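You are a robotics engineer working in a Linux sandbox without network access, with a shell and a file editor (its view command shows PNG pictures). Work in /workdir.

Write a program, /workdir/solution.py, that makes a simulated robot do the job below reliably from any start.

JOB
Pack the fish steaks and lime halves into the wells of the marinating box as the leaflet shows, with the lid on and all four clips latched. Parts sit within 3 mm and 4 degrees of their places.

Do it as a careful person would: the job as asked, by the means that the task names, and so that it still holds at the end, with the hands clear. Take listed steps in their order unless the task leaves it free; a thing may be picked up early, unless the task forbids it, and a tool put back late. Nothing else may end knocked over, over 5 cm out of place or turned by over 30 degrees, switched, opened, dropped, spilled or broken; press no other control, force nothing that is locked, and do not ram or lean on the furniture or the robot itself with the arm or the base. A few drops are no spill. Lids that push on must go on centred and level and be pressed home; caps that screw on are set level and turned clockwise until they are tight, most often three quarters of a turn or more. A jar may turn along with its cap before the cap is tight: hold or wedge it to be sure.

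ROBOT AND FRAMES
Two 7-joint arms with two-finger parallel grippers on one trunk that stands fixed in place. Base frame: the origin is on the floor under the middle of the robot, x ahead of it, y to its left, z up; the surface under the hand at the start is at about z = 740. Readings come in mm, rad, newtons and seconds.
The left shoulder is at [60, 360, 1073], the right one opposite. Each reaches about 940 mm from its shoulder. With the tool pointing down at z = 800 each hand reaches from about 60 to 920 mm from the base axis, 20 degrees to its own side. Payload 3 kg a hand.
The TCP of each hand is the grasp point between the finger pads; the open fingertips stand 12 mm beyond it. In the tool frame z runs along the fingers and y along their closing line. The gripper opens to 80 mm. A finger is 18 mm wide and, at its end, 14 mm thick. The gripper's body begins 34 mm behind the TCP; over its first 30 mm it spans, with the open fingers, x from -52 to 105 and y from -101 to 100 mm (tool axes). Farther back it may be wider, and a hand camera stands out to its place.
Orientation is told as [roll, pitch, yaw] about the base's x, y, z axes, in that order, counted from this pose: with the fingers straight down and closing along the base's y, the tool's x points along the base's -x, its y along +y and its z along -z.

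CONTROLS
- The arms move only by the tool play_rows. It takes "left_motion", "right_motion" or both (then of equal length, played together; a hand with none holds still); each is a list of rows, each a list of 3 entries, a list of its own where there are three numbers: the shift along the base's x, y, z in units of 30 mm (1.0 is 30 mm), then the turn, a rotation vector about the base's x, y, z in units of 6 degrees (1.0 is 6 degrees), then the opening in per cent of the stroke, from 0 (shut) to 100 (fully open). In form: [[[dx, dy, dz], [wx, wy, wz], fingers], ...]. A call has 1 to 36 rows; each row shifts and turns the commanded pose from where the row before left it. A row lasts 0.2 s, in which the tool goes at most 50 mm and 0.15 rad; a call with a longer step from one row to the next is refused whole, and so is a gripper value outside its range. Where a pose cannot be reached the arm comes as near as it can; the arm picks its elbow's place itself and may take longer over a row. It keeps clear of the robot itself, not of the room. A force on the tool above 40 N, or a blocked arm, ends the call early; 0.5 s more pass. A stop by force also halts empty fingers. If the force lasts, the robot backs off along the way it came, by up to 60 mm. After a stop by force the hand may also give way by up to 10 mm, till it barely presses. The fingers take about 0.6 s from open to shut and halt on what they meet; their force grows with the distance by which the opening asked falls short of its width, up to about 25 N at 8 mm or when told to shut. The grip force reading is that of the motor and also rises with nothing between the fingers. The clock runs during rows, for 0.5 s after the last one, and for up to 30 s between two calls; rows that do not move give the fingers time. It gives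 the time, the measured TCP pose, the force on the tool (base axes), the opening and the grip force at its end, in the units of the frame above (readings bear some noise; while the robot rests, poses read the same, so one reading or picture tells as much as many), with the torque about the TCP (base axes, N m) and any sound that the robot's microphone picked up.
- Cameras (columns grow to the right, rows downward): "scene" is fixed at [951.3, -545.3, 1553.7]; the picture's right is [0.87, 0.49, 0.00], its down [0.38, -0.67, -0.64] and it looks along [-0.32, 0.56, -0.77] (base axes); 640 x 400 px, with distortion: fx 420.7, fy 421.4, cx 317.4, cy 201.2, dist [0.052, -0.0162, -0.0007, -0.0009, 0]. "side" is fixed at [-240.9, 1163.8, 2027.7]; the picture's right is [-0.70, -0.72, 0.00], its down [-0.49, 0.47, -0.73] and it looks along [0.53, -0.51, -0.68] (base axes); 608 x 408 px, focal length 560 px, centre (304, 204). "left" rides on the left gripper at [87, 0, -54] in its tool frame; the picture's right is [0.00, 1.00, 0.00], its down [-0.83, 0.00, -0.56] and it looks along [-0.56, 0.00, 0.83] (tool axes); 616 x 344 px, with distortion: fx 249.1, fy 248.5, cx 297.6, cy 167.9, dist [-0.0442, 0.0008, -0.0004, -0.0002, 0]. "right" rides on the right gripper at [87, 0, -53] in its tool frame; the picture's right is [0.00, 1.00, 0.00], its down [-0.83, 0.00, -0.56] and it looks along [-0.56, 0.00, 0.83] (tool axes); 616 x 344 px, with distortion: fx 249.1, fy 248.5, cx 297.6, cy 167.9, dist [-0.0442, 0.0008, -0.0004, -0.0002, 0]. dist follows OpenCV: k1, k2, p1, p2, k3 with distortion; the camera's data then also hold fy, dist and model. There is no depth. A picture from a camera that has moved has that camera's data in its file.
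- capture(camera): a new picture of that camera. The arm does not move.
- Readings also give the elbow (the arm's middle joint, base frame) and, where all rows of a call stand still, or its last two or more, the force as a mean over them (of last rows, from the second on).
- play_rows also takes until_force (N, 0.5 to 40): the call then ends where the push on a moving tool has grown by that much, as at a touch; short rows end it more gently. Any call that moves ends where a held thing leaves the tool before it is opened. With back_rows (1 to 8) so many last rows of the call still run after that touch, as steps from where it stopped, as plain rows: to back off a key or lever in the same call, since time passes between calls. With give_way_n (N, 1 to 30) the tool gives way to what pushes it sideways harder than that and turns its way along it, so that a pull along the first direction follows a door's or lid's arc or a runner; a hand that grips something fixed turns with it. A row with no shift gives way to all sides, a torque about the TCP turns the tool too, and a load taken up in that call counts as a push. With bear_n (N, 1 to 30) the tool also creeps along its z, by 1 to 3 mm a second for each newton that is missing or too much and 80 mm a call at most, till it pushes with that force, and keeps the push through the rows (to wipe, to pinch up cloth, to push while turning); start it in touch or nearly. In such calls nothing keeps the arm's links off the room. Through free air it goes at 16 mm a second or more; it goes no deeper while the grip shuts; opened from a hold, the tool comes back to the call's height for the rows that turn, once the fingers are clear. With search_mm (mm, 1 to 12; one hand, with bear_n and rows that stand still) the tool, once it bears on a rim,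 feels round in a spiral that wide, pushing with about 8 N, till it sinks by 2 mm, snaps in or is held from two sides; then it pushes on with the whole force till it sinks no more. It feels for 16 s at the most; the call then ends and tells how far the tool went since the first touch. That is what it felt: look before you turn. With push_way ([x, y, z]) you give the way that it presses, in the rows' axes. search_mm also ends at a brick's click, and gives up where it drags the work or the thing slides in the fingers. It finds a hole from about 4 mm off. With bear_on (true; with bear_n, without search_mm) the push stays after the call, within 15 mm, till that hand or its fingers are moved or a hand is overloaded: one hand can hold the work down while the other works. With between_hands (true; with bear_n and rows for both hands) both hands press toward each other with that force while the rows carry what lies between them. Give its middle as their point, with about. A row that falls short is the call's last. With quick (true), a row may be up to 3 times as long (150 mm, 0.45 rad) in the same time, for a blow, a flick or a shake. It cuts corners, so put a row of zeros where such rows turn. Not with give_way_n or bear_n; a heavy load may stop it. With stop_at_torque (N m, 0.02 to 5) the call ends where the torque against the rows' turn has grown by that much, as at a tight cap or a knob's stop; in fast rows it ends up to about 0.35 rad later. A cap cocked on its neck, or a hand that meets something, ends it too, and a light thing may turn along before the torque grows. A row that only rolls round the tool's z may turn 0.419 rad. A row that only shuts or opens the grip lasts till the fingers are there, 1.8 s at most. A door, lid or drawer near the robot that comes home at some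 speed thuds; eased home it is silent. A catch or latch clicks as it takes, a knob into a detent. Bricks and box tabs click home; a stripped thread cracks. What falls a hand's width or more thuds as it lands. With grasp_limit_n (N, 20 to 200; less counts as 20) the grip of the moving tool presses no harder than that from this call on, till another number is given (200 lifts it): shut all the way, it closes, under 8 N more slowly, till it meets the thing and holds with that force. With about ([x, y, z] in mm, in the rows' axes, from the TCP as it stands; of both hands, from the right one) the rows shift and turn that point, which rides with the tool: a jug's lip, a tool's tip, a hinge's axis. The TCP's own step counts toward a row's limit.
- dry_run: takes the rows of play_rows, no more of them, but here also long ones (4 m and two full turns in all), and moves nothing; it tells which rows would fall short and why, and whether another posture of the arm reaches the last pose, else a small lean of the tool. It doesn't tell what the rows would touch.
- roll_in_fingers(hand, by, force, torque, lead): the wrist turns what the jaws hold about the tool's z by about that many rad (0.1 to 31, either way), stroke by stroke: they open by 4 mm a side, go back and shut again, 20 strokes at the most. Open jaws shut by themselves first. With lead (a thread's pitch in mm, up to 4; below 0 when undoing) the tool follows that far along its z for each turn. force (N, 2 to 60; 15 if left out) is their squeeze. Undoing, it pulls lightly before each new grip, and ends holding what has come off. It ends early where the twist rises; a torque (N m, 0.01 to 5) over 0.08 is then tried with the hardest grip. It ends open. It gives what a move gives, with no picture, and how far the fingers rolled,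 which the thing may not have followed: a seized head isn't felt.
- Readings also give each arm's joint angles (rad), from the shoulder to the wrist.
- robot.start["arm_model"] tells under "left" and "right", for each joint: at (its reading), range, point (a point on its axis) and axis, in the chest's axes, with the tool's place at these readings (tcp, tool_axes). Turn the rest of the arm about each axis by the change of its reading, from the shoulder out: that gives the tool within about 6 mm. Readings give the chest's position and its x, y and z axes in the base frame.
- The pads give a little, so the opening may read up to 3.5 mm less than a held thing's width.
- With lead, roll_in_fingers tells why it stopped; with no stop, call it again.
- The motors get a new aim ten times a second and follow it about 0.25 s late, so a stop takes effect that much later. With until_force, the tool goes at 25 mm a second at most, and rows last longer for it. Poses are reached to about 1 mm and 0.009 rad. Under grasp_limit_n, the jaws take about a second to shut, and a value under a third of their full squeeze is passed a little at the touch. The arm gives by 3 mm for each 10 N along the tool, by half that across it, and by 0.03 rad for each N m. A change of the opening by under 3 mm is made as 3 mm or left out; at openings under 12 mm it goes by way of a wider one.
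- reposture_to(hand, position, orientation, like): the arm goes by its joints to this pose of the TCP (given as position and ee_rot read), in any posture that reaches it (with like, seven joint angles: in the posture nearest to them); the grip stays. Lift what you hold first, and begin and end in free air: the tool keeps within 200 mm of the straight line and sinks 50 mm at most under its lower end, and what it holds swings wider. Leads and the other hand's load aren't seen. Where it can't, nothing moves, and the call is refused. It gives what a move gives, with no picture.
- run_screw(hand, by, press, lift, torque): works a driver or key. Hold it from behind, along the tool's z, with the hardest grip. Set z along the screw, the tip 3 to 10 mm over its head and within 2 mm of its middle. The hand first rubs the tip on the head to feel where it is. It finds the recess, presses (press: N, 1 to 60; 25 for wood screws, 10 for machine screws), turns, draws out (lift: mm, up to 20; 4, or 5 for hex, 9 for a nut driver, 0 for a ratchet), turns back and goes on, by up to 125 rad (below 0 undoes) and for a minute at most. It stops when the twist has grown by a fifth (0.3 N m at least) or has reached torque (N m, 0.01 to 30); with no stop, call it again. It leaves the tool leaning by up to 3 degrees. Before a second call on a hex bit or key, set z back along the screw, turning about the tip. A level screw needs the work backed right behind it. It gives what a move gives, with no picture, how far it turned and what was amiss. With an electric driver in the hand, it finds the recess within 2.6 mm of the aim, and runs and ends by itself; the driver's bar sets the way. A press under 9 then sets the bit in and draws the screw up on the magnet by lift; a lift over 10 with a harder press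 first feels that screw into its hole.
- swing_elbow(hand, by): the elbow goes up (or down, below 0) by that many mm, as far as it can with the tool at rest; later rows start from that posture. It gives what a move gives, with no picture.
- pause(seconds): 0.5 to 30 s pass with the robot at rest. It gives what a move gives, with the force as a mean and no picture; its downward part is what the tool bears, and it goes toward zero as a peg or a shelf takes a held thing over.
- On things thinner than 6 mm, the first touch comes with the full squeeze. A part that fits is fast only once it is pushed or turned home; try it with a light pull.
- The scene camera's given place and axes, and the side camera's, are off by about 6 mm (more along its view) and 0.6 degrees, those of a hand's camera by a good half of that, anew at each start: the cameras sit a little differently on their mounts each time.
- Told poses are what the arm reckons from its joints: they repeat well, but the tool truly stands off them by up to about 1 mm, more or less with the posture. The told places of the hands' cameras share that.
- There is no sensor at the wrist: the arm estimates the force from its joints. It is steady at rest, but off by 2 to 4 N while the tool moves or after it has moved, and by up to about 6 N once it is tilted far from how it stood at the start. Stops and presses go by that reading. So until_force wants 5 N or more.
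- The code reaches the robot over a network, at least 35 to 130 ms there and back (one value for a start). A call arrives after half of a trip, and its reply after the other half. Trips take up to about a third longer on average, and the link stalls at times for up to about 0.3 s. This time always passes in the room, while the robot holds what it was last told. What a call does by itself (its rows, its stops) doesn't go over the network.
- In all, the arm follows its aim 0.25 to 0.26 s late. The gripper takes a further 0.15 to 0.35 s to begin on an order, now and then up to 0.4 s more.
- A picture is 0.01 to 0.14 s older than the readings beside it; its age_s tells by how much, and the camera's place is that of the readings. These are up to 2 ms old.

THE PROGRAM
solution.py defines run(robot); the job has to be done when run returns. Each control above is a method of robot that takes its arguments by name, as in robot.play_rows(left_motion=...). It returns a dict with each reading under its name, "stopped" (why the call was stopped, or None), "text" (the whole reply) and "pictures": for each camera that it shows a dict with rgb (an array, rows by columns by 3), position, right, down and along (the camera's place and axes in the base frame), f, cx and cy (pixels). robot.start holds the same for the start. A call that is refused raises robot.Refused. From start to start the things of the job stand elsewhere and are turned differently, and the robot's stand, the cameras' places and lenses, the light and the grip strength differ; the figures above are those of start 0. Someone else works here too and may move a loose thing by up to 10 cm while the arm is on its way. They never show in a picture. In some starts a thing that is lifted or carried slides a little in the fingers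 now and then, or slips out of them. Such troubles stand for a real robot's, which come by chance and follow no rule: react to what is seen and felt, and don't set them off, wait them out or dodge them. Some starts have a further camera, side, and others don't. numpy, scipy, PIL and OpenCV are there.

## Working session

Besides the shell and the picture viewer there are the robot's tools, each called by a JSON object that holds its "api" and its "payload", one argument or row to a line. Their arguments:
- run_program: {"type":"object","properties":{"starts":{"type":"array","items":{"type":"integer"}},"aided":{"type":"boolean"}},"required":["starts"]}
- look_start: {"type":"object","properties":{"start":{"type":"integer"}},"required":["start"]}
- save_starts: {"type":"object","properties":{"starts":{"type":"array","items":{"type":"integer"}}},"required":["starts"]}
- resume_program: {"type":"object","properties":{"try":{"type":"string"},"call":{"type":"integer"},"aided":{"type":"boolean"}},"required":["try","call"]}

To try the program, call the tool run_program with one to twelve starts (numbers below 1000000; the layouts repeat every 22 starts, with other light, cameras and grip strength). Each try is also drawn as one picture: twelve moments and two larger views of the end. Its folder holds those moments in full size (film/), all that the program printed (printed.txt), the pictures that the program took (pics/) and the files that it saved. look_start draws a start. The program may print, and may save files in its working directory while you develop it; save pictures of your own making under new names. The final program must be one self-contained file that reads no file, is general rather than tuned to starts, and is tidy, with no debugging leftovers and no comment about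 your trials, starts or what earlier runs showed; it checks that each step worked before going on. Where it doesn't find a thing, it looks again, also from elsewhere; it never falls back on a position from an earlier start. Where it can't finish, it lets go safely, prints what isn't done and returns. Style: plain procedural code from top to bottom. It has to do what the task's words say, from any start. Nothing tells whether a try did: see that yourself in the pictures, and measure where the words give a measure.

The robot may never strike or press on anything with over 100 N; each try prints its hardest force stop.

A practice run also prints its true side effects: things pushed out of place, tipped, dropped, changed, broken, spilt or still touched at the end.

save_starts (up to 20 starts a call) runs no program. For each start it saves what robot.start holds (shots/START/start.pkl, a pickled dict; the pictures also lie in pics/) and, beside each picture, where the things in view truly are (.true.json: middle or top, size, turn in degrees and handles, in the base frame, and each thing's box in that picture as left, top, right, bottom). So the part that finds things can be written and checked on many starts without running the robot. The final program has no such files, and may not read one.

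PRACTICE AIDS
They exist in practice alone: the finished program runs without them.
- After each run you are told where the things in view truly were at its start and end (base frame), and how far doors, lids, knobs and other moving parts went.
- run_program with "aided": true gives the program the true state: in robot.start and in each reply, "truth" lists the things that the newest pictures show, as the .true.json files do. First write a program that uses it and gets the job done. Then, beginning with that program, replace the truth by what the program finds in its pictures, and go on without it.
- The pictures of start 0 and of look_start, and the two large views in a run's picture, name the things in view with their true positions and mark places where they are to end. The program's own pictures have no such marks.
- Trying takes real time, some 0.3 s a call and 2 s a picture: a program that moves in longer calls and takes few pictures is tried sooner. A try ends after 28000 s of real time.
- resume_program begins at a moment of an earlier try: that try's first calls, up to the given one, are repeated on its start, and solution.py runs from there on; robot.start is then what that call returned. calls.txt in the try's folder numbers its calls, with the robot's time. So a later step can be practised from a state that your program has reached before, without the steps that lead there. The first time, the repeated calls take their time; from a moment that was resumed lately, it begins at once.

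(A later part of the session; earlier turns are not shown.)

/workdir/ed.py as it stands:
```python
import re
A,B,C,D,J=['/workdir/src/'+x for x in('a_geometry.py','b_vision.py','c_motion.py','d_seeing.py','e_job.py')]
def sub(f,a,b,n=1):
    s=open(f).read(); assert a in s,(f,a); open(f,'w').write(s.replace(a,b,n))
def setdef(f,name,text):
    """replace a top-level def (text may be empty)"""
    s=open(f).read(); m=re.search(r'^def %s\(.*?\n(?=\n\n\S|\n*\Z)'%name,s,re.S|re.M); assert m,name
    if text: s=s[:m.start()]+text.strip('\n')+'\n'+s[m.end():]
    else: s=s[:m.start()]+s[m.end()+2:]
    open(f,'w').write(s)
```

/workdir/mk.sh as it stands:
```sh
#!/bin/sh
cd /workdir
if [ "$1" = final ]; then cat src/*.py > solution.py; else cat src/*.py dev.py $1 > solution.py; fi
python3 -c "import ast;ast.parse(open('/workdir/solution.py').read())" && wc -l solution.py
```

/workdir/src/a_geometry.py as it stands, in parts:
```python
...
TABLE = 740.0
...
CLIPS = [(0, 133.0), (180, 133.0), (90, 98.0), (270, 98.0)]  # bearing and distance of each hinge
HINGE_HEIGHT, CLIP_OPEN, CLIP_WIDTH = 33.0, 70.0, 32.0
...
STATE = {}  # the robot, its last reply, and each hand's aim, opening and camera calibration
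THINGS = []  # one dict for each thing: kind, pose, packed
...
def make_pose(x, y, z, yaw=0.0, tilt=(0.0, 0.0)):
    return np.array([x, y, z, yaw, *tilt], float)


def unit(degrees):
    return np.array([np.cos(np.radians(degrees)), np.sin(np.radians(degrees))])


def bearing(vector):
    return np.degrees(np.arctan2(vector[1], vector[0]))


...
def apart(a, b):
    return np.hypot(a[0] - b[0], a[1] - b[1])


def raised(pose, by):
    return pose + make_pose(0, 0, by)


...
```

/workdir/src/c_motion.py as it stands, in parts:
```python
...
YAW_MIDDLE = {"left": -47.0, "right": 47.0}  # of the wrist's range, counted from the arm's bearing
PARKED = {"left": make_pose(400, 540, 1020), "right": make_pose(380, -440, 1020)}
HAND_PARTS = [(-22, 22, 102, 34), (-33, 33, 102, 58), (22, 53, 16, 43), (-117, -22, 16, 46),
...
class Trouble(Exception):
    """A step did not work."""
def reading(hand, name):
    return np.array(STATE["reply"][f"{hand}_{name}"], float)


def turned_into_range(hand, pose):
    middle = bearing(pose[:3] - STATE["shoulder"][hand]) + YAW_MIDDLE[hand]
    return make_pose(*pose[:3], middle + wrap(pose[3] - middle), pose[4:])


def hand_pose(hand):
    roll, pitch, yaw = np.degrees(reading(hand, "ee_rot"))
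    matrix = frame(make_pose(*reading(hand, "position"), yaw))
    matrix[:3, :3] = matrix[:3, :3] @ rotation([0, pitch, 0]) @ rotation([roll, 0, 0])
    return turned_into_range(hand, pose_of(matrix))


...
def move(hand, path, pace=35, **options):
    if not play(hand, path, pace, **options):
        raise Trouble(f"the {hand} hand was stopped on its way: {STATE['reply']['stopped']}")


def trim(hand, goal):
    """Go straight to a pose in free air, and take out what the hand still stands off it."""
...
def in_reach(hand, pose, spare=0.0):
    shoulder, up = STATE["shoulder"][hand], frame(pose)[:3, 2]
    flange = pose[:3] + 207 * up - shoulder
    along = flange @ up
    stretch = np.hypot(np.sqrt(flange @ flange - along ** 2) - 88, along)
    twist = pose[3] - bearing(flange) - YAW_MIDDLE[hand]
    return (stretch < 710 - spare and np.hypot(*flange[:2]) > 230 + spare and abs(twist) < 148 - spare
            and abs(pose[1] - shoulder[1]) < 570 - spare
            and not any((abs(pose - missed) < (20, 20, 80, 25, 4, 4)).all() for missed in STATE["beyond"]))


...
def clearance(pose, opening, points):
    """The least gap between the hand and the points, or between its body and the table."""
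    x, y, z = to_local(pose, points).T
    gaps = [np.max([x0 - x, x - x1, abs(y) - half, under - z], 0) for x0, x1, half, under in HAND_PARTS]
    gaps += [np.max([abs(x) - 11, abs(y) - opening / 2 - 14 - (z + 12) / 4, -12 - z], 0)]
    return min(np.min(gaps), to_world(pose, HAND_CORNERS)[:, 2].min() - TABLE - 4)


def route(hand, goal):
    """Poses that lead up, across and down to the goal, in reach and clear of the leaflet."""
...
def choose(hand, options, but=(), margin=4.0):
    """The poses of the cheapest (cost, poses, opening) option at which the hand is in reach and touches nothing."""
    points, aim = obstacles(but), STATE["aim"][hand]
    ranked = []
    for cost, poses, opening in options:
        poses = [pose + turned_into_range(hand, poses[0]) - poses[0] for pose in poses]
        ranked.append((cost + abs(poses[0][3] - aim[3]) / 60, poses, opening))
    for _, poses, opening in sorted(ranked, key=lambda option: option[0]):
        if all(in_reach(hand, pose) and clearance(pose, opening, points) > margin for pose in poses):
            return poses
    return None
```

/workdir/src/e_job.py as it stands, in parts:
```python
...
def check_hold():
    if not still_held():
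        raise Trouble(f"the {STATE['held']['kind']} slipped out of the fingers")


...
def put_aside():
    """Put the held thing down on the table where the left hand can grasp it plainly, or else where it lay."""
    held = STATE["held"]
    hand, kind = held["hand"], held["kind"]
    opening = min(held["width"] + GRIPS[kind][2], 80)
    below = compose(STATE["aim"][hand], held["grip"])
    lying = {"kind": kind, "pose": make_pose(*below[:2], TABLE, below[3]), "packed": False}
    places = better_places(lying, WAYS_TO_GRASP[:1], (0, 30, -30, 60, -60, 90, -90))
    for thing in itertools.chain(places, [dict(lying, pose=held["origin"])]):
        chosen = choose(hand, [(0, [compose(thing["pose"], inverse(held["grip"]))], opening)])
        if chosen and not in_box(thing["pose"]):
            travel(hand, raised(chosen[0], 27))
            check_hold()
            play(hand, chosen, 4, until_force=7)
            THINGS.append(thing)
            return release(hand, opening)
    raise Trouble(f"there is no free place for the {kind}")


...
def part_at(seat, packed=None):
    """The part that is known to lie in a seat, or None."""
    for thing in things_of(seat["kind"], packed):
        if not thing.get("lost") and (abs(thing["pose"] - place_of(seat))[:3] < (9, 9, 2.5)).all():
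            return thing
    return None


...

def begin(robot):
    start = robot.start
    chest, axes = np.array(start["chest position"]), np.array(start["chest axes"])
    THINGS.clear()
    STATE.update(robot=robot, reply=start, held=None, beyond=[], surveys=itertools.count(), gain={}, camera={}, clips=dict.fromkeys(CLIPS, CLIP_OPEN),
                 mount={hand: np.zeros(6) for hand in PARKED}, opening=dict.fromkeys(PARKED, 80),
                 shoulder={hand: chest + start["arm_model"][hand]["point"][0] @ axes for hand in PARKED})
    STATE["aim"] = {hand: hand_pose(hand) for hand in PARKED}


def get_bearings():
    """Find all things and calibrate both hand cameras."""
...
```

```bash
cd /workdir && cat src/b_vision.py
```

```text
# ---------------------------------------------------------------- what things look like

PALE, FLESH, BLUE, ZEST = range(4)  # what falls off across an edge


def edge_rows(outline, shade, levels, hole=False):
    """Edge samples: three points, a normal, the side that shows and the shade.

    levels holds (growth, height) pairs of the outline. The camera sees the outermost of them,
    or the innermost where the outline is that of a hole.
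    """
    points, normals = outline
    levels = (levels * 3)[:3]
    choices = [at_height(points + growth * normals, z) for growth, z in levels]
    outward = at_height(-normals if hole else normals, 0)
    return np.hstack(choices + [outward, np.full((len(points), 1), shade)])


def band_rows(outline, shade, width, heights):
    """Both edges of a narrow band along an outline."""
    return np.vstack([edge_rows(outline, shade, [(side * width / 2, z) for z in heights], side < 0)
                      for side in (1, -1)])


EDGES = {
    "box": np.vstack([band_rows(rectangle(*RIM_HALF, 14, 5), PALE, 2.6, [RIM - 0.4])]
                     + [band_rows(oval(44, 31, 44, well), PALE, 2.8, [10]) for well in WELLS]),
    "deck": np.vstack([edge_rows(rectangle(123.5, 88.5, 14, 6), PALE, [(0, 3.5), (0, 1)])]
                      + [band_rows(oval(44, 30.5, 44, well), PALE, 3, [9.7]) for well in WELLS]),
    "lid": np.vstack([band_rows(rectangle(122, 87, 12, 5), BLUE, 3, [0, 6]),
                      edge_rows(oval(14, 14, 32), BLUE, [(0, 31), (0, 10)])]),
    "steak": edge_rows(oval(36.5, 23.1, 64, power=1.87), FLESH, [(0, 15.2), (-1.5, 17.3)]),
    "lime": np.vstack([band_rows(oval(16, 16, 40), PALE, 1.8, [20]),
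                       edge_rows(oval(17.7, 17.7, 40), ZEST, [(0, 19.5)])]),
}
SHAPE_SLACK = {"steak": 3.0, "lime": 1.0}  # pixels by which natural things stray from their outlines


def in_oval(x, y, a, b):
    return (x / a) ** 2 + (y / b) ** 2 < 1


def in_rectangle(x, y, a, b):
    return (abs(x) < a) & (abs(y) < b)


def pattern(kind, x, y):
    """A thing seen from above: (height, colour, where it shows, where it does not)."""
    if kind == "steak":
        return [(18, "flesh", in_oval(x, y, 36, 22), in_oval(x, y, 49, 35) & ~in_oval(x, y, 40, 26))]
    if kind == "lime":
        return [(20, "lime", in_oval(x, y, 16, 16), in_oval(x, y, 30, 30) & ~in_oval(x, y, 21, 21))]
    if kind == "deck":
        wells = in_oval(abs(x) - WELLS[0][0], abs(y) - WELLS[0][1], 41, 28)
        plate = in_rectangle(x, y, 123, 88) & ~wells
        return [(6, "marinade", wells, plate), (4, "white", plate, in_rectangle(x, y, 135, 100) & ~plate)]
    if kind == "lid":
        seal = in_rectangle(x, y, 124.5, 89.5) & ~in_rectangle(x, y, 119.5, 84.5)
        knob = in_oval(x, y, 14, 14)
        return [(3, "blue", seal, in_rectangle(x, y, 135, 100) & ~seal),
                (21, "blue", knob, in_oval(x, y, 40, 40) & ~knob)]
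    if kind == "box":
        inside = in_rectangle(x, y, *RIM_HALF)
        around = in_rectangle(x, y, *(RIM_HALF + 15)) & ~inside
        clips = in_rectangle(abs(x) - 158, y, 13, 15) | in_rectangle(x, abs(y) - 123, 15, 13)
        return [(RIM, "warm", inside, around), (45, "blue", clips, in_rectangle(x, y, 185, 150) & ~clips)]
    sheet = in_rectangle(x - 20, y, 20, 210)
    return [(0, "white", sheet, in_rectangle(x + 15, y, 15, 210)),
            (0, "table", in_rectangle(x - 5, y, 35, 260) & ~sheet, sheet)]


PATTERN_RADIUS = {"steak": 50, "lime": 31, "deck": 170, "lid": 170, "box": 240, "leaflet": 265}


# ---------------------------------------------------------------- pictures

def table_gain(pictures):
    """Channel gains that bring the green table top to a standard colour."""
    pixels = np.vstack([cv2.blur(p["rgb"].astype(np.float32), (7, 7))[::3, ::3].reshape(-1, 3)
                        for p in pictures]) + 0.5
    red, blue = np.log(pixels[:, ::2] / pixels[:, 1:2]).T
    green = (abs(red + blue + 0.45) < 0.16) & (abs(red - blue) < 0.5) & (pixels[:, 1] > 35)
    return (np.array([0.8, 1.0, 0.82]) / np.median(pixels[green if green.any() else ...], 0)).astype(np.float32)


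def develop(view):
    """Add the colour masks and the edge shades to a view."""
    if "shades" in view:
        return view
    rgb = cv2.GaussianBlur(view["rgb"] * STATE["gain"][view["hand"]], (0, 0), 0.8)
    r, g, b = rgb.transpose(2, 0, 1)
    red, blue = np.log((r + 0.02) / (g + 0.02)), np.log((b + 0.02) / (g + 0.02))
    view["masks"] = {
        "flesh": (red > 0.13) & (red < 0.5) & (blue > -0.62) & (g > 0.25),
        "lime": (red > -0.3) & (red < 0.08) & (blue < -0.36) & (g > 0.45),
        "marinade": red > 0.45,
        "white": (abs(red) < 0.1) & (abs(blue + 0.09) < 0.12) & (g > 0.85),
        "blue": blue - red > 0.25,
        "warm": (red > 0.12) | ((red > -0.06) & (g > 0.9)),
        "table": (abs(red + 0.23) < 0.11) & (abs(blue + 0.2) < 0.1),
    }
    flesh = cv2.morphologyEx(np.clip(np.minimum(r - g, g - 0.5 * r), -0.03, None), cv2.MORPH_OPEN,
                             cv2.getStructuringElement(cv2.MORPH_ELLIPSE, (5, 5)))
    view["shades"] = np.dstack([b, 3 * flesh, b - r, g - 1.15 * b])
    view["tints"] = np.dstack([np.log(g + 0.02), 2 * red, blue])
    view["open"] = open_area(view)
    return view


def camera_of(view):
    """The camera's true place, and its axes as rows: right, down, along."""
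    mount = STATE["mount"][view["hand"]]
    axes = np.array([view["right"], view["down"], view["along"]])
    return view["position"] + mount[:3] @ axes, rotation(mount[3:]) @ axes


def project(view, points):
    """Pixels of points; points far off the camera's axis land outside of the picture."""
    place, axes = camera_of(view)
    seen = (points - place) @ axes.T
    depth = np.maximum(seen[..., 2], 1.0)
    x, y = np.clip(seen[..., 0] / depth, -1.8, 1.8), np.clip(seen[..., 1] / depth, -1.5, 1.5)
    k1, k2, p1, p2, k3 = view.get("dist", np.zeros(5))
    r2 = x * x + y * y
    radial = 1 + r2 * (k1 + r2 * (k2 + r2 * k3))
    u = x * radial + 2 * p1 * x * y + p2 * (r2 + 2 * x * x)
    v = y * radial + p1 * (r2 + 2 * y * y) + 2 * p2 * x * y
    return np.stack([u * view["f"] + view["cx"], v * view.get("fy", view["f"]) + view["cy"]], -1)


def sample(image, pixels):
    return cv2.remap(image.astype(np.float32, copy=False), pixels.astype(np.float32), None, cv2.INTER_LINEAR)


def open_area(view):
    """The part of a picture that is clear of its border and of the fingers."""
    area = np.zeros(view["rgb"].shape[:2], np.float32)
    area[4:-4, 4:-4] = 1
    for side in (1, -1):
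        corners = [(x, side * (view["opening"] / 2 + y), z) for x in (-11, 11)
                   for y, z in ((1, -10), (16, -10), (1, 9), (14, 34), (32, 34))]
        pixels = project(view, to_world(view["hand_pose"], corners))
        cv2.fillConvexPoly(area, cv2.convexHull(pixels.astype(np.int32)), 0)
    return area


def visible(view, points):
    """Whether points are in the picture, and not hidden by the fingers, the box's walls or the leaflet."""
    shown = sample(develop(view)["open"], project(view, points)) > 0.99
    for box in things_of("box"):
        local, eye = to_local(box["pose"], points), to_local(box["pose"], camera_of(view)[0])
        up = np.clip((RIM - 2 - local[..., 2:]) / np.maximum(eye[2] - local[..., 2:], 1), 0, 1)
        inside = [(abs((local + share * up * (eye - local))[..., :2]) < RIM_HALF).all(-1)
                  for share in (0, 0.5, 1)]
        shown &= (inside[0] == inside[1]) & (inside[0] == inside[2])
    for leaflet in things_of("leaflet"):
        local, eye = to_local(leaflet["pose"], points), to_local(leaflet["pose"], camera_of(view)[0])
        behind = np.maximum(local @ (1, 0, -0.5), 0)
        crossing = local[..., 1] + (eye[1] - local[..., 1]) * behind / (behind + abs(eye @ (1, 0, -0.5)))
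        shown &= (behind == 0) | (abs(crossing) > 210)
    return shown


def colour_map(views, colour, points):
    """For each point: 1 where the views show that colour, -1 where they show another, else 0."""
    votes, count = 0.0, 0.0
    for view in views:
        shown = visible(view, points)
        votes = votes + shown * (2 * sample(develop(view)["masks"][colour], project(view, points)) - 1)
        count = count + shown
    return (votes / np.maximum(count, 1)).astype(np.float32)


def spot(kind, views, around, radius, count=1):
    """Rough poses, standing at the height of around, where the views match a kind's pattern.

    Gives (score, pose) pairs, the best first; a score of 1 is a perfect match in full view.
    """
    size = PATTERN_RADIUS[kind]
    cell = 3.0 if radius + size > 320 else 2.0
    half, reach = int(size / cell), int(radius / cell)
    grid = np.moveaxis(np.mgrid[-half - reach:half + reach + 1, -half - reach:half + reach + 1], 0, -1) * cell
    patch = grid[reach:reach + 2 * half + 1, reach:reach + 2 * half + 1]
    maps = [colour_map(views, colour, at_height(grid + around[:2], around[2] + height))
            for height, colour, _, _ in pattern(kind, *np.zeros((2, 1)))]
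    best, best_yaw = np.full((2, 2 * reach + 1, 2 * reach + 1), -1.0)
    yaws = {"lime": [0], "steak": range(0, 180, 10), "leaflet": range(-30, 31, 2)}.get(kind, range(0, 180, 2))
    for yaw in yaws:
        score = 0.0
        for seen, (_, _, yes, no) in zip(maps, pattern(kind, patch @ unit(yaw), patch @ unit(yaw + 90))):
            weights = (yes / yes.sum() - no / no.sum()) / (2 * len(maps))
            score = score + cv2.matchTemplate(seen, weights.astype(np.float32), cv2.TM_CCORR)
        best_yaw[score > best] = yaw
        best = np.maximum(best, score)
    places = grid[half:-half, half:-half] + around[:2]
    found = []
    for _ in range(count):
        peak = np.unravel_index(best.argmax(), best.shape)
        found.append((best[peak], make_pose(*places[peak], around[2], best_yaw[peak])))
        best[np.linalg.norm(places - places[peak], axis=-1) < 0.88 * size] = -1
    return found


def spot_fallen(kind, views, around, radius):
    """The score and the pose, at any height and tilt, at which the views best match a kind's pattern."""
    size = PATTERN_RADIUS[kind]
    scatter = np.random.default_rng(0).uniform(-size, size, (40000, 2))
    layers = [(colour, at_height(np.array([scatter[yes][:120], scatter[no][:120]]), height))
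              for height, colour, yes, no in pattern(kind, *scatter.T)]

    def mismatch(pose):
        return np.mean([colour_map(views, colour, to_world(pose, points)).mean(1) @ (-0.5, 0.5)
                        for colour, points in layers])

    middle, spread = make_pose(*around[:2], TABLE + 40), np.array([radius, radius, 42, 110, 40, 40])
    best = differential_evolution(mismatch, list(zip(middle - spread, middle + spread)), maxiter=90, polish=False)
    return -best.fun, best.x


# ---------------------------------------------------------------- fitting edges

def edge_profiles(view, thing, span):
    """How the shade falls off across each visible edge sample, span pixels to either side.

    Gives the samples in the thing's frame, their pixels, their normals in the picture, the
    steps along those normals and the fall at each step.
    """
    rows, pose = EDGES[thing["kind"]], thing["pose"]
    choices, outward, shade = rows[:, :9].reshape(-1, 3, 3), rows[:, 9:12], rows[:, 12].astype(int)
    pixels = project(view, to_world(pose, choices))
    along = project(view, to_world(pose, choices[:, 0] + 0.1 * np.cross([0, 0, 1], outward))) - pixels[:, 0]
    normals = along[:, ::-1] * (-1, 1) / np.maximum(np.linalg.norm(along, axis=1, keepdims=True), 1e-9)
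    each = np.arange(len(rows))
    outermost = each, np.einsum("nkj,nj->nk", pixels, normals).argmax(1)
    points, pixels = choices[outermost], pixels[outermost]
    steps = np.arange(-span - 1.5, span + 1.6, 0.5)
    lines = [pixels[:, None] + normals[:, None] * steps[:, None] + aside * normals[:, None, ::-1] * (1, -1)
             for aside in (-1.5, 0, 1.5)]
    shades = np.mean([sample(develop(view)["shades"], line)[each, :, shade] for line in lines], 0)
    fall = (shades[:, :-4] - shades[:, 4:]) * (sample(view["open"], lines[1][:, 2:-2]) > 0)
    keep = visible(view, to_world(pose, points)[None])[0]
    return points[keep], pixels[keep], normals[keep], steps[2:-2], fall[keep]


def snap_to_edges(thing, views):
    """Give a thing the nearby place and yaw at which its edges are the most distinct."""
    size = abs(EDGES[thing["kind"]][:, 0]).max()
    units = [make_pose(0.6, 0, 0), make_pose(0, 0.6, 0), make_pose(0, 0, 0, 60 / size)]
    shifts = np.mgrid[-12:13, -12:13, -8:9].reshape(3, -1).T
    votes = np.zeros(len(shifts))
    for view in views:
        points, pixels, normals, steps, fall = edge_profiles(view, thing, 30)
        slopes = [((project(view, to_world(thing["pose"] + step, points)) - pixels) * normals).sum(1)
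                  for step in units]
        for slope, profile in zip(np.transpose(slopes), np.tanh(fall / 0.2)):
            votes += np.interp(shifts @ slope, steps, profile, 0, 0)
    if votes.any():
        thing["pose"] += shifts[votes.argmax()] @ units


def match_edges(view, thing, span):
    """For each visible edge sample: its point, its normal, the pixel found and whether it is distinct."""
    points, pixels, normals, steps, fall = edge_profiles(view, thing, span)
    before, here, after, steps = fall[:, :-2], fall[:, 1:-1], fall[:, 2:], steps[1:-1]
    merit = np.sqrt(np.maximum(here, 0)) * (here >= before) * (here > after) * (1 - 0.5 * (steps / span) ** 2)
    peak = np.arange(len(points)), merit.argmax(1)
    bend = np.minimum(before[peak] - 2 * here[peak] + after[peak], -1e-6)
    offset = steps[peak[1]] + np.clip(0.25 * (before[peak] - after[peak]) / bend, -0.5, 0.5)
    return points, normals, pixels + normals * offset[:, None], (here[peak] > 0.04) & (merit[peak] > 0)


def fit(things, views, freedom, spans=(5, 4, 3, 2.5, 2.5), mount_freedom=0.0):
    """Move the things, and the camera on its mount, till their edges lie on those in the views.

    freedom tells how far each number of a pose may be expected to move. Gives for each thing
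    the share of its visible edge that matches, and the share of its edge that is visible.
    """
    unknowns = [thing["pose"] for thing in things] + [STATE["mount"][views[0]["hand"]]]
    scale = np.concatenate([freedom] * len(things) + [mount_freedom * np.array([4, 4, 4, 0.4, 0.4, 0.4])])
    moved = np.zeros(len(scale))
    pairs = list(itertools.product(things, views))
    slack = SHAPE_SLACK.get(things[0]["kind"], 0)
    for span in np.add(spans, slack):
        matches = [match_edges(view, thing, span) for thing, view in pairs]
        distinct = np.concatenate([match[3] for match in matches])
        misfit = edge_misfit(pairs, matches)
        slopes = np.zeros((len(misfit), len(scale)))
        for k in np.flatnonzero(scale):
            unknowns[k // 6][k % 6] += 0.01
            slopes[:, k] = (edge_misfit(pairs, matches) - misfit) / 0.01 * scale[k]
            unknowns[k // 6][k % 6] -= 0.01
        step = np.zeros(len(scale))
        for width in slack + span / np.array([2, 3, 4, 4]):
            weights = 0.5 * distinct / (1 + ((misfit + slopes @ step) / width) ** 2) ** 2
            step = -np.linalg.solve(slopes.T * weights @ slopes + np.eye(len(scale)),
                                    slopes.T * weights @ misfit + moved)
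        moved += step
        for unknown, change in zip(unknowns, (step * scale).reshape(-1, 6)):
            unknown += change
    good = distinct & (abs(edge_misfit(pairs, matches)) < 1.2 + slack / 3)
    owner = np.concatenate([np.full(len(match[0]), k // len(views)) for k, match in enumerate(matches)])
    counts = np.bincount(owner, minlength=len(things))
    return [(good[owner == k].sum() / max(counts[k], 1), counts[k] / len(EDGES[thing["kind"]]))
            for k, thing in enumerate(things)]


def edge_misfit(pairs, matches):
    return np.concatenate([((project(view, to_world(thing["pose"], points)) - found) * normals).sum(1)
                           for (thing, view), (points, normals, found, _) in zip(pairs, matches)])


# ---------------------------------------------------------------- knowing a piece of food again

FACES = {"steak": (33, 20, 17.8), "lime": (16.5, 16.5, 20)}  # half length, half width and height


def marks_of(view, kind, pose):
    """The fine pattern on the top of a piece of food, and where it shows without glare."""
    a, b, top = FACES[kind]
    grid = np.moveaxis(np.mgrid[-a:a:0.8, -b:b:0.8], 0, -1)
    pixels = project(view, to_world(pose, at_height(grid, top)))
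    tints = sample(develop(view)["tints"], pixels)
    face = in_oval(grid[..., 0], grid[..., 1], a, b)
    glare = np.clip((tints[..., 0] - np.median(tints[face, 0]) - 0.3) / 0.2, 0, 1)
    shown = (face * sample(view["open"], pixels) * (1 - cv2.dilate(glare, np.ones((5, 5)))))[..., None]
    blurred = cv2.GaussianBlur(np.dstack([tints * shown, shown]), (0, 0), 5)
    return np.tanh((tints - blurred[..., :3] / (blurred[..., 3:] + 1e-3)) / 0.06), shown


def match_marks(thing, marks, view, freedom):
    """Move a piece of food till its known marks lie on those in the view. Tells whether they do."""
    free = np.eye(6)[freedom > 0]

    def mismatch(change):
        seen, shown = marks_of(view, thing["kind"], thing["pose"] + change @ free)
        weights = shown * marks[1]
        power = np.sqrt((weights * seen ** 2).sum() * (weights * marks[0] ** 2).sum())
        return 0.002 * ((change / (free @ freedom)) ** 2).sum() - (weights * seen * marks[0]).sum() / (power + 20)

    shifts = itertools.product(*[range(-6, 7, 2) if k < 3 else [0] for k in np.flatnonzero(freedom)])
    starts = sorted(np.array(list(shifts)), key=mismatch)[:4]
    simplex = np.vstack([np.zeros(len(free)), np.eye(len(free))])
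    best = min((minimize(mismatch, start, method="Nelder-Mead",
                         options={"initial_simplex": start + simplex, "xatol": 0.05, "fatol": 0.001})
                for start in starts), key=lambda result: result.fun)
    if best.fun < -0.45:
        thing["pose"] = thing["pose"] + best.x @ free
    return best.fun < -0.45
```

```bash
cd /workdir && cat dev.py mkres.py sm.py; ls runs | tail -30; grep -c . runs/023_start38/log.txt; cat runs/023_start38/printed.txt | tail -20
```

```text
# ================= dev wrapper
import pickle, traceback, sys, time
np.set_printoptions(precision=1, suppress=True, linewidth=200)
LOG = []; DEV = {"n": 0, "truth": [], "lines": []}
def dlog(*a):
    DEV["lines"].append(f"[{DEV['n']}] " + " ".join(str(x) for x in a))
_print = print
def print(*a):
    dlog("PRINT", *a)
    same, DEV["last"] = DEV.get("last") == a[0], a[0]
    if not same and (not a[0].startswith("Done") or "clips" in a[0]): _print(f"[{DEV['n']}]", *[str(x).replace("the left hand was stopped on its way: ", "").replace("the right hand was stopped on its way: ", "")[:105] for x in a])
class Spy:
    def __init__(s, r): s.r = r; s.start = r.start; s.Refused = r.Refused
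    def __getattr__(s, name):
        def f(**kw):
            DEV["n"] += 1
            out = getattr(s.r, name)(**kw)
            T = out.get("truth") or []
            DEV["truth"] = T["things"] if isinstance(T, dict) else T
            if "left_joint angles" in out: DEV.setdefault("q", []).append([DEV["n"], *[x for h in PARKED for k in ("position", "joint angles", "elbow") for x in out[f"{h}_{k}"]]])
            if name == "reposture_to": dlog("REPOSTURE", kw["hand"], np.array(out[kw["hand"] + "_joint angles"]), out["t"], out["stopped"])
            if name == "play_rows":
                h = "left" if "left_motion" in kw else "right"
                heard = [l for l in out["text"].split("\n") if l.startswith("heard")] + ["SHORT" + l[56:130] for l in out["text"].split("\n") if "out of reach" in l]
                extra = ""
                if STATE.get("held"):
                    t = true_pose(dict(STATE["held"], pose=np.array(out[h + "_position"])))
                    if t is not None:
                        old = STATE["reply"]; STATE["reply"] = out; hp = hand_pose(h); STATE["reply"] = old
                        extra = f"inhand {to_local(hp, t[:3])} yaw {wrap(t[3]-hp[3],180):.0f} tilt {t[4]}"
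                dlog("  ", sys._getframe(2).f_code.co_name, sys._getframe(3).f_code.co_name, h[0], len(kw[h + "_motion"]), out[h + "_position"], np.degrees(out[h + "_ee_rot"]), "F", out[h + "_ft_force"], "op", out[h + "_opening"], out[h + "_finger_force"], "t", out["t"], (out["stopped"] or "")[:90], *heard, extra)
            return out
        return f
NAMES = {"steak": "steak", "lime": "lime half", "deck": "deck", "lid": "box lid", "box": "marinating box", "leaflet": "leaflet", "dish": "dish"}
HALF = {"steak": 9, "lime": 10, "deck": 15, "lid": 16, "box": 33, "leaflet": 133, "dish": 4}
def true_pose(thing):
    L = [t for t in DEV["truth"] if NAMES[thing["kind"]] in t["name"] and "centre" in t]
    if not L: return None
    t = min(L, key=lambda t: np.linalg.norm(np.array(t["centre"]) - thing["pose"][:3]))
    if apart(t["centre"], thing["pose"]) > 130: return None
    return np.array([*t["centre"], t.get("yaw", 0), t.get("tilt", 0)], float)
def err(thing):
    t = true_pose(thing)
    if t is None: return ""
    return f"ERR {to_world(thing['pose'], [0, 0, HALF[thing['kind']]]) - t[:3]} {wrap(thing['pose'][3] - t[3], 180) * (thing['kind'] != 'lime'):.1f} tilt {t[4]}"
_look = look
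def look(hand):
    v = _look(hand); v["n"] = DEV["n"]
    LOG.append(dict(view={k: x for k, x in v.items() if k != "rgb"}, truth=DEV["truth"], things=pickle.loads(pickle.dumps(THINGS)), held=pickle.loads(pickle.dumps(STATE["held"])), state=pickle.loads(pickle.dumps({k: STATE[k] for k in ("clips", "opening", "face") if k in STATE})),
                    stack=[f.name for f in traceback.extract_stack()[-5:-1]]))
    return v
_fit = fit
def fit(things, views, *a, **k):
    out = _fit(things, views, *a, **k)
    for t, o in zip(things, out):
        dlog("fit", sys._getframe(2).f_code.co_name, t["kind"], t["pose"], f"{o[0]:.2f} {o[1]:.2f}", err(t))
    if len(views) > 2: dlog("mount", {h: m.round(2).tolist() for h, m in STATE["mount"].items()})
    return out
_spot = spot
def spot(kind, *a, **k):
    out = _spot(kind, *a, **k)
    dlog("spot", kind, *[f"{s:.2f}@{p[[0,1,3]].astype(int).tolist()}" for s, p in out if s > 0.3])
    return out
_inspect = inspect
def inspect(part, seat):
    ok = _inspect(part, seat)
    t, b = true_pose(part), true_pose(the("box"))
    off = compose(inverse(place_of(seat)), part["pose"]); off[3] = wrap(off[3], 180)
    name = f"{seat['kind']}{seat['pose'][:3].astype(int).tolist()}".replace(" ", "").replace("[", "(").replace("]", ")")
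    if t is not None and b is not None:
        hp = make_pose(b[0], b[1], b[2] - HALF["box"], the("box")["pose"][3])
        dlog("RESULT", name, "est", off, "true", to_local(hp, t[:3]) - seat["pose"][:3] - [0, 0, HALF[part["kind"]]], wrap(t[3] - b[3], 180), "tilt", t[4], ok)
    else:
        dlog("RESULT", name, "est", off, ok)
    return ok
_spot_fallen = spot_fallen
def spot_fallen(kind, *a):
    s, p = _spot_fallen(kind, *a); dlog("FALLEN", kind, f"{s:.2f}", p, err(dict(kind=kind, pose=p))); return s, p
_clip_angle = clip_angle
def clip_angle(clip):
    a = _clip_angle(clip); p = to_world(the("box")["pose"], clip_point(clip, 0, 0))
    L = [t for t in DEV["truth"] if "clip" in t["name"] and apart(t["centre"], p) < 50]
    dlog("CLIP", clip[0], a, "true", L and {k: v for k, v in L[0].items() if "turn" in k or "angle" in k or "joint" in k or "deg" in k})
    return a
_match_marks = match_marks
def match_marks(thing, *a):
    before = thing["pose"].copy(); ok = _match_marks(thing, *a)
    dlog("marks", sys._getframe(1).f_code.co_name, ok, (thing["pose"] - before)[:4], err(thing))
    return ok
_run = run
def run(robot):
    t0 = time.process_time()
    try:
        _run(Spy(robot))
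    except Exception:
        dlog("PRINT", traceback.format_exc()[-900:]); _print(traceback.format_exc()[-600:])
    finally:
        dlog("cpu", time.process_time() - t0)
        open("log.txt", "w").write("\n".join(DEV["lines"]) + "\n")
        pickle.dump(dict(q=DEV.get("q"), log=LOG, state={k: v for k, v in STATE.items() if k not in ("robot", "reply")}), open("log.pkl", "wb"))
"""mkres.py RUN CALL [script]: solution.py that resumes with the state of that run"""
import sys,pickle,base64,os,zlib
folder,call=sys.argv[1],int(sys.argv[2])
L=pickle.load(open(f"/workdir/runs/{folder}/log.pkl","rb")); e=[e for e in L["log"] if e["view"]["n"]<=call][-1]
st={k:L["state"][k] for k in ("mount","gain","table","camera") if k in L["state"]}; st.update(e.get("state",{})); st["held"]=e["held"]
blob=base64.b64encode(zlib.compress(pickle.dumps((st,e["things"]))))
body='''
def get_bearings():
    restore(); tweak()
def tweak(): pass
LAST = 6
_ls = leaflet_steps
def leaflet_steps(): return _ls()[int(np.searchsorted([4, 5, 7, 11, 12], sum(t["packed"] for t in SAVED[1]), "right")):LAST]
'''+(open(sys.argv[3]).read() if len(sys.argv)>3 else '')
open('/workdir/extra.py','w').write(f'''
import base64, zlib
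SAVED = pickle.loads(zlib.decompress(base64.b64decode({blob!r})))
def restore():
    STATE.update(SAVED[0]); THINGS[:] = SAVED[1]; DEV["n"] = {call}
    for h in PARKED: STATE["opening"][h] = SAVED[0].get("opening", {{}}).get(h, float(reading(h, "opening")))
'''+body)
os.system('/workdir/mk.sh extra.py')
"""summary of runs: sm.py 014"""
import sys,glob,re,numpy as np
for f in sorted(sum([glob.glob(f'/workdir/runs/{a}*/log.txt') for a in sys.argv[1:]],[])):
    R={}; tr=[]; cl=[]
    for l in open(f):
        m=re.match(r'\[(\d+)\] RESULT (.*) est \[(.*?)\](?: true \[(.*?)\] (\S+))?',l)
        if m:
            t=np.array((m[4] or '9 9 9').split(),float); R.setdefault(m[2],[]).append((np.linalg.norm(t),0 if 'lime' in m[2] else abs(float(m[5] or 99))))
        if 'CLIP' in l: cl.append(str(int(float(l.split()[3]))))
    print(f.split('/')[-2],' | '.join('>'.join(f'{d:.1f}/{a:.0f}' for k,(d,a) in enumerate(v) if k==0 or abs(d-v[k-1][0])>0.6 or a!=v[k-1][1]) for v in R.values()),'clips',','.join(cl))
014_start4
014_start5
014_start6
015_start6
016_start12
016_start21
016_start3
016_start4
016_start6
016_start7
017_start3
018_start6
019_start22
019_start30
019_start31
019_start32
019_start33
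019_start35
020_start22
020_start30
020_start31
020_start32
021_start23
021_start24
021_start36
021_start37
021_start38
021_start39
022_start38
023_start38
276
[100] Trouble with the lower steaks: stopped in row 5 (left hand): the held thing left the tool; the commanded 
[203] Trouble with the deck: the left arm falls short of its aim
[205] Trouble with the deck: the left hand finds no clear way
[205] Giving up: too many troubles with the deck. Not done: the deck, the lime halves, the upper steaks, the li
[205] Trouble with the hands: the left hand finds no clear way
[205] Not done: bringing the hands clear
```

```bash
cd /workdir && cat > e1.py <<'EOF'
exec(open('ed.py').read())
sub(C,'PARKED = {"left": make_pose(400, 540, 1020), "right": make_pose(380, -440, 1020)}','PARKED = {"left": make_pose(540, 690, 990), "right": make_pose(560, -640, 990)}')
setdef(C,'travel','''
def fly(hand, goal):
    path = route(hand, turned_into_range(hand, goal))
    if path is None:
        raise Trouble(f"the {hand} hand finds no clear way")
    move(hand, path, 30 if STATE["held"] else 45, rest=2)


def untwist(hand):
    """Give an arm its plain posture again, high over the table."""
    shoulder, aim = STATE["shoulder"][hand], STATE["aim"][hand]
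    side = bearing(aim[:3] - shoulder)
    fly(hand, make_pose(*shoulder[:2] + 550 * unit(side), TABLE + 220, aim[3]))
    STATE["reply"] = STATE["robot"].reposture_to(
        hand=hand, position=reading(hand, "position").tolist(), orientation=reading(hand, "ee_rot").tolist(),
        like=[float(-np.radians(side)), 0.2, 0.0, *reading(hand, "joint angles")[3:].tolist()])
    STATE["aim"][hand] = hand_pose(hand)
    STATE["beyond"].clear()


def travel(hand, goal, opening=None):
    """Go to a pose by a clear way, with the other hand parked, and arrive with the shoulder the right way round."""
    other = "right" if hand == "left" else "left"
    if apart(STATE["aim"][other], PARKED[other]) > 30 and goal is not PARKED[hand]:
        travel(other, PARKED[other])
    if opening is not None:
        STATE["opening"][hand] = opening
    fly(hand, goal)
    _, swing, twist = reading(hand, "joint angles")[:3]
    if swing < -0.2 and abs(twist) > 1.6:
        untwist(hand)
        fly(hand, goal)
''')
sub(C,'''            and abs(pose[1] - shoulder[1]) < 570 - spare
            and not any((abs(pose - missed) < (20, 20, 80, 25, 4, 4)).all() for missed in STATE["beyond"]))
''','''            and abs(pose[1] - shoulder[1]) < 570 - spare)


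def missed_before(pose):
    return any((abs(pose - missed) < (20, 20, 80, 25, 4, 4)).all() for missed in STATE["beyond"])
''')
sub(C,'''        if all(in_reach(hand, pose) and clearance(pose, opening, points) > margin for pose in poses):''','''        if all(in_reach(hand, pose) and not missed_before(pose) and clearance(pose, opening, points) > margin
               for pose in poses):''')
sub(J,'''            travel(hand, raised(chosen[0], 27))
            check_hold()
''','''            travel(hand, raised(chosen[0], 27))
            trim(hand, raised(chosen[0], 27))
            check_hold()
''')
sub(J,'< (9, 9, 2.5)).all()','< (9, 9, 3.3)).all()')
setdef(J,'begin','''
def begin(robot):
    start = robot.start
    chest, axes = np.array(start["chest position"]), np.array(start["chest axes"])
    THINGS.clear()
    STATE.update(robot=robot, reply=start, held=None, beyond=[], surveys=itertools.count(), gain={}, camera={},
                 mount={hand: np.zeros(6) for hand in PARKED}, opening=dict.fromkeys(PARKED, 80),
                 shoulder={hand: chest + start["arm_model"][hand]["point"][0] @ axes for hand in PARKED},
                 clips=dict.fromkeys(CLIPS, CLIP_OPEN))
    STATE["aim"] = {hand: hand_pose(hand) for hand in PARKED}
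''')
EOF
python3 e1.py && python3 chk.py && ./mk.sh && cat pq.py
```

```text
unused set()
unused local fit {'unknown'}
1508 solution.py
import pickle,sys,numpy as np,cv2
ims=[]
for d in sys.argv[1:]:
  Q=np.array(pickle.load(open(f'/workdir/runs/{d}/log.pkl','rb'))['q'])
  for o in (1,14):
    im=np.full((200,1300,3),255,np.uint8); cv2.line(im,(0,100),(1300,100),(200,200,200))
    for k in range(0,650,100): cv2.line(im,(2*k,0),(2*k,200),(200,200,200))
    for j,c in ((0,(0,0,255)),(1,(0,160,0)),(2,(255,0,0)),(4,(0,0,0))):
        cv2.polylines(im,[np.stack([Q[:,0]*2,100-Q[:,o+3+j]*33],1).astype(np.int32)],False,c)
    im[-1]=0; ims.append(im)
cv2.imwrite('/workdir/tmp/a.png',np.vstack(ims))
```

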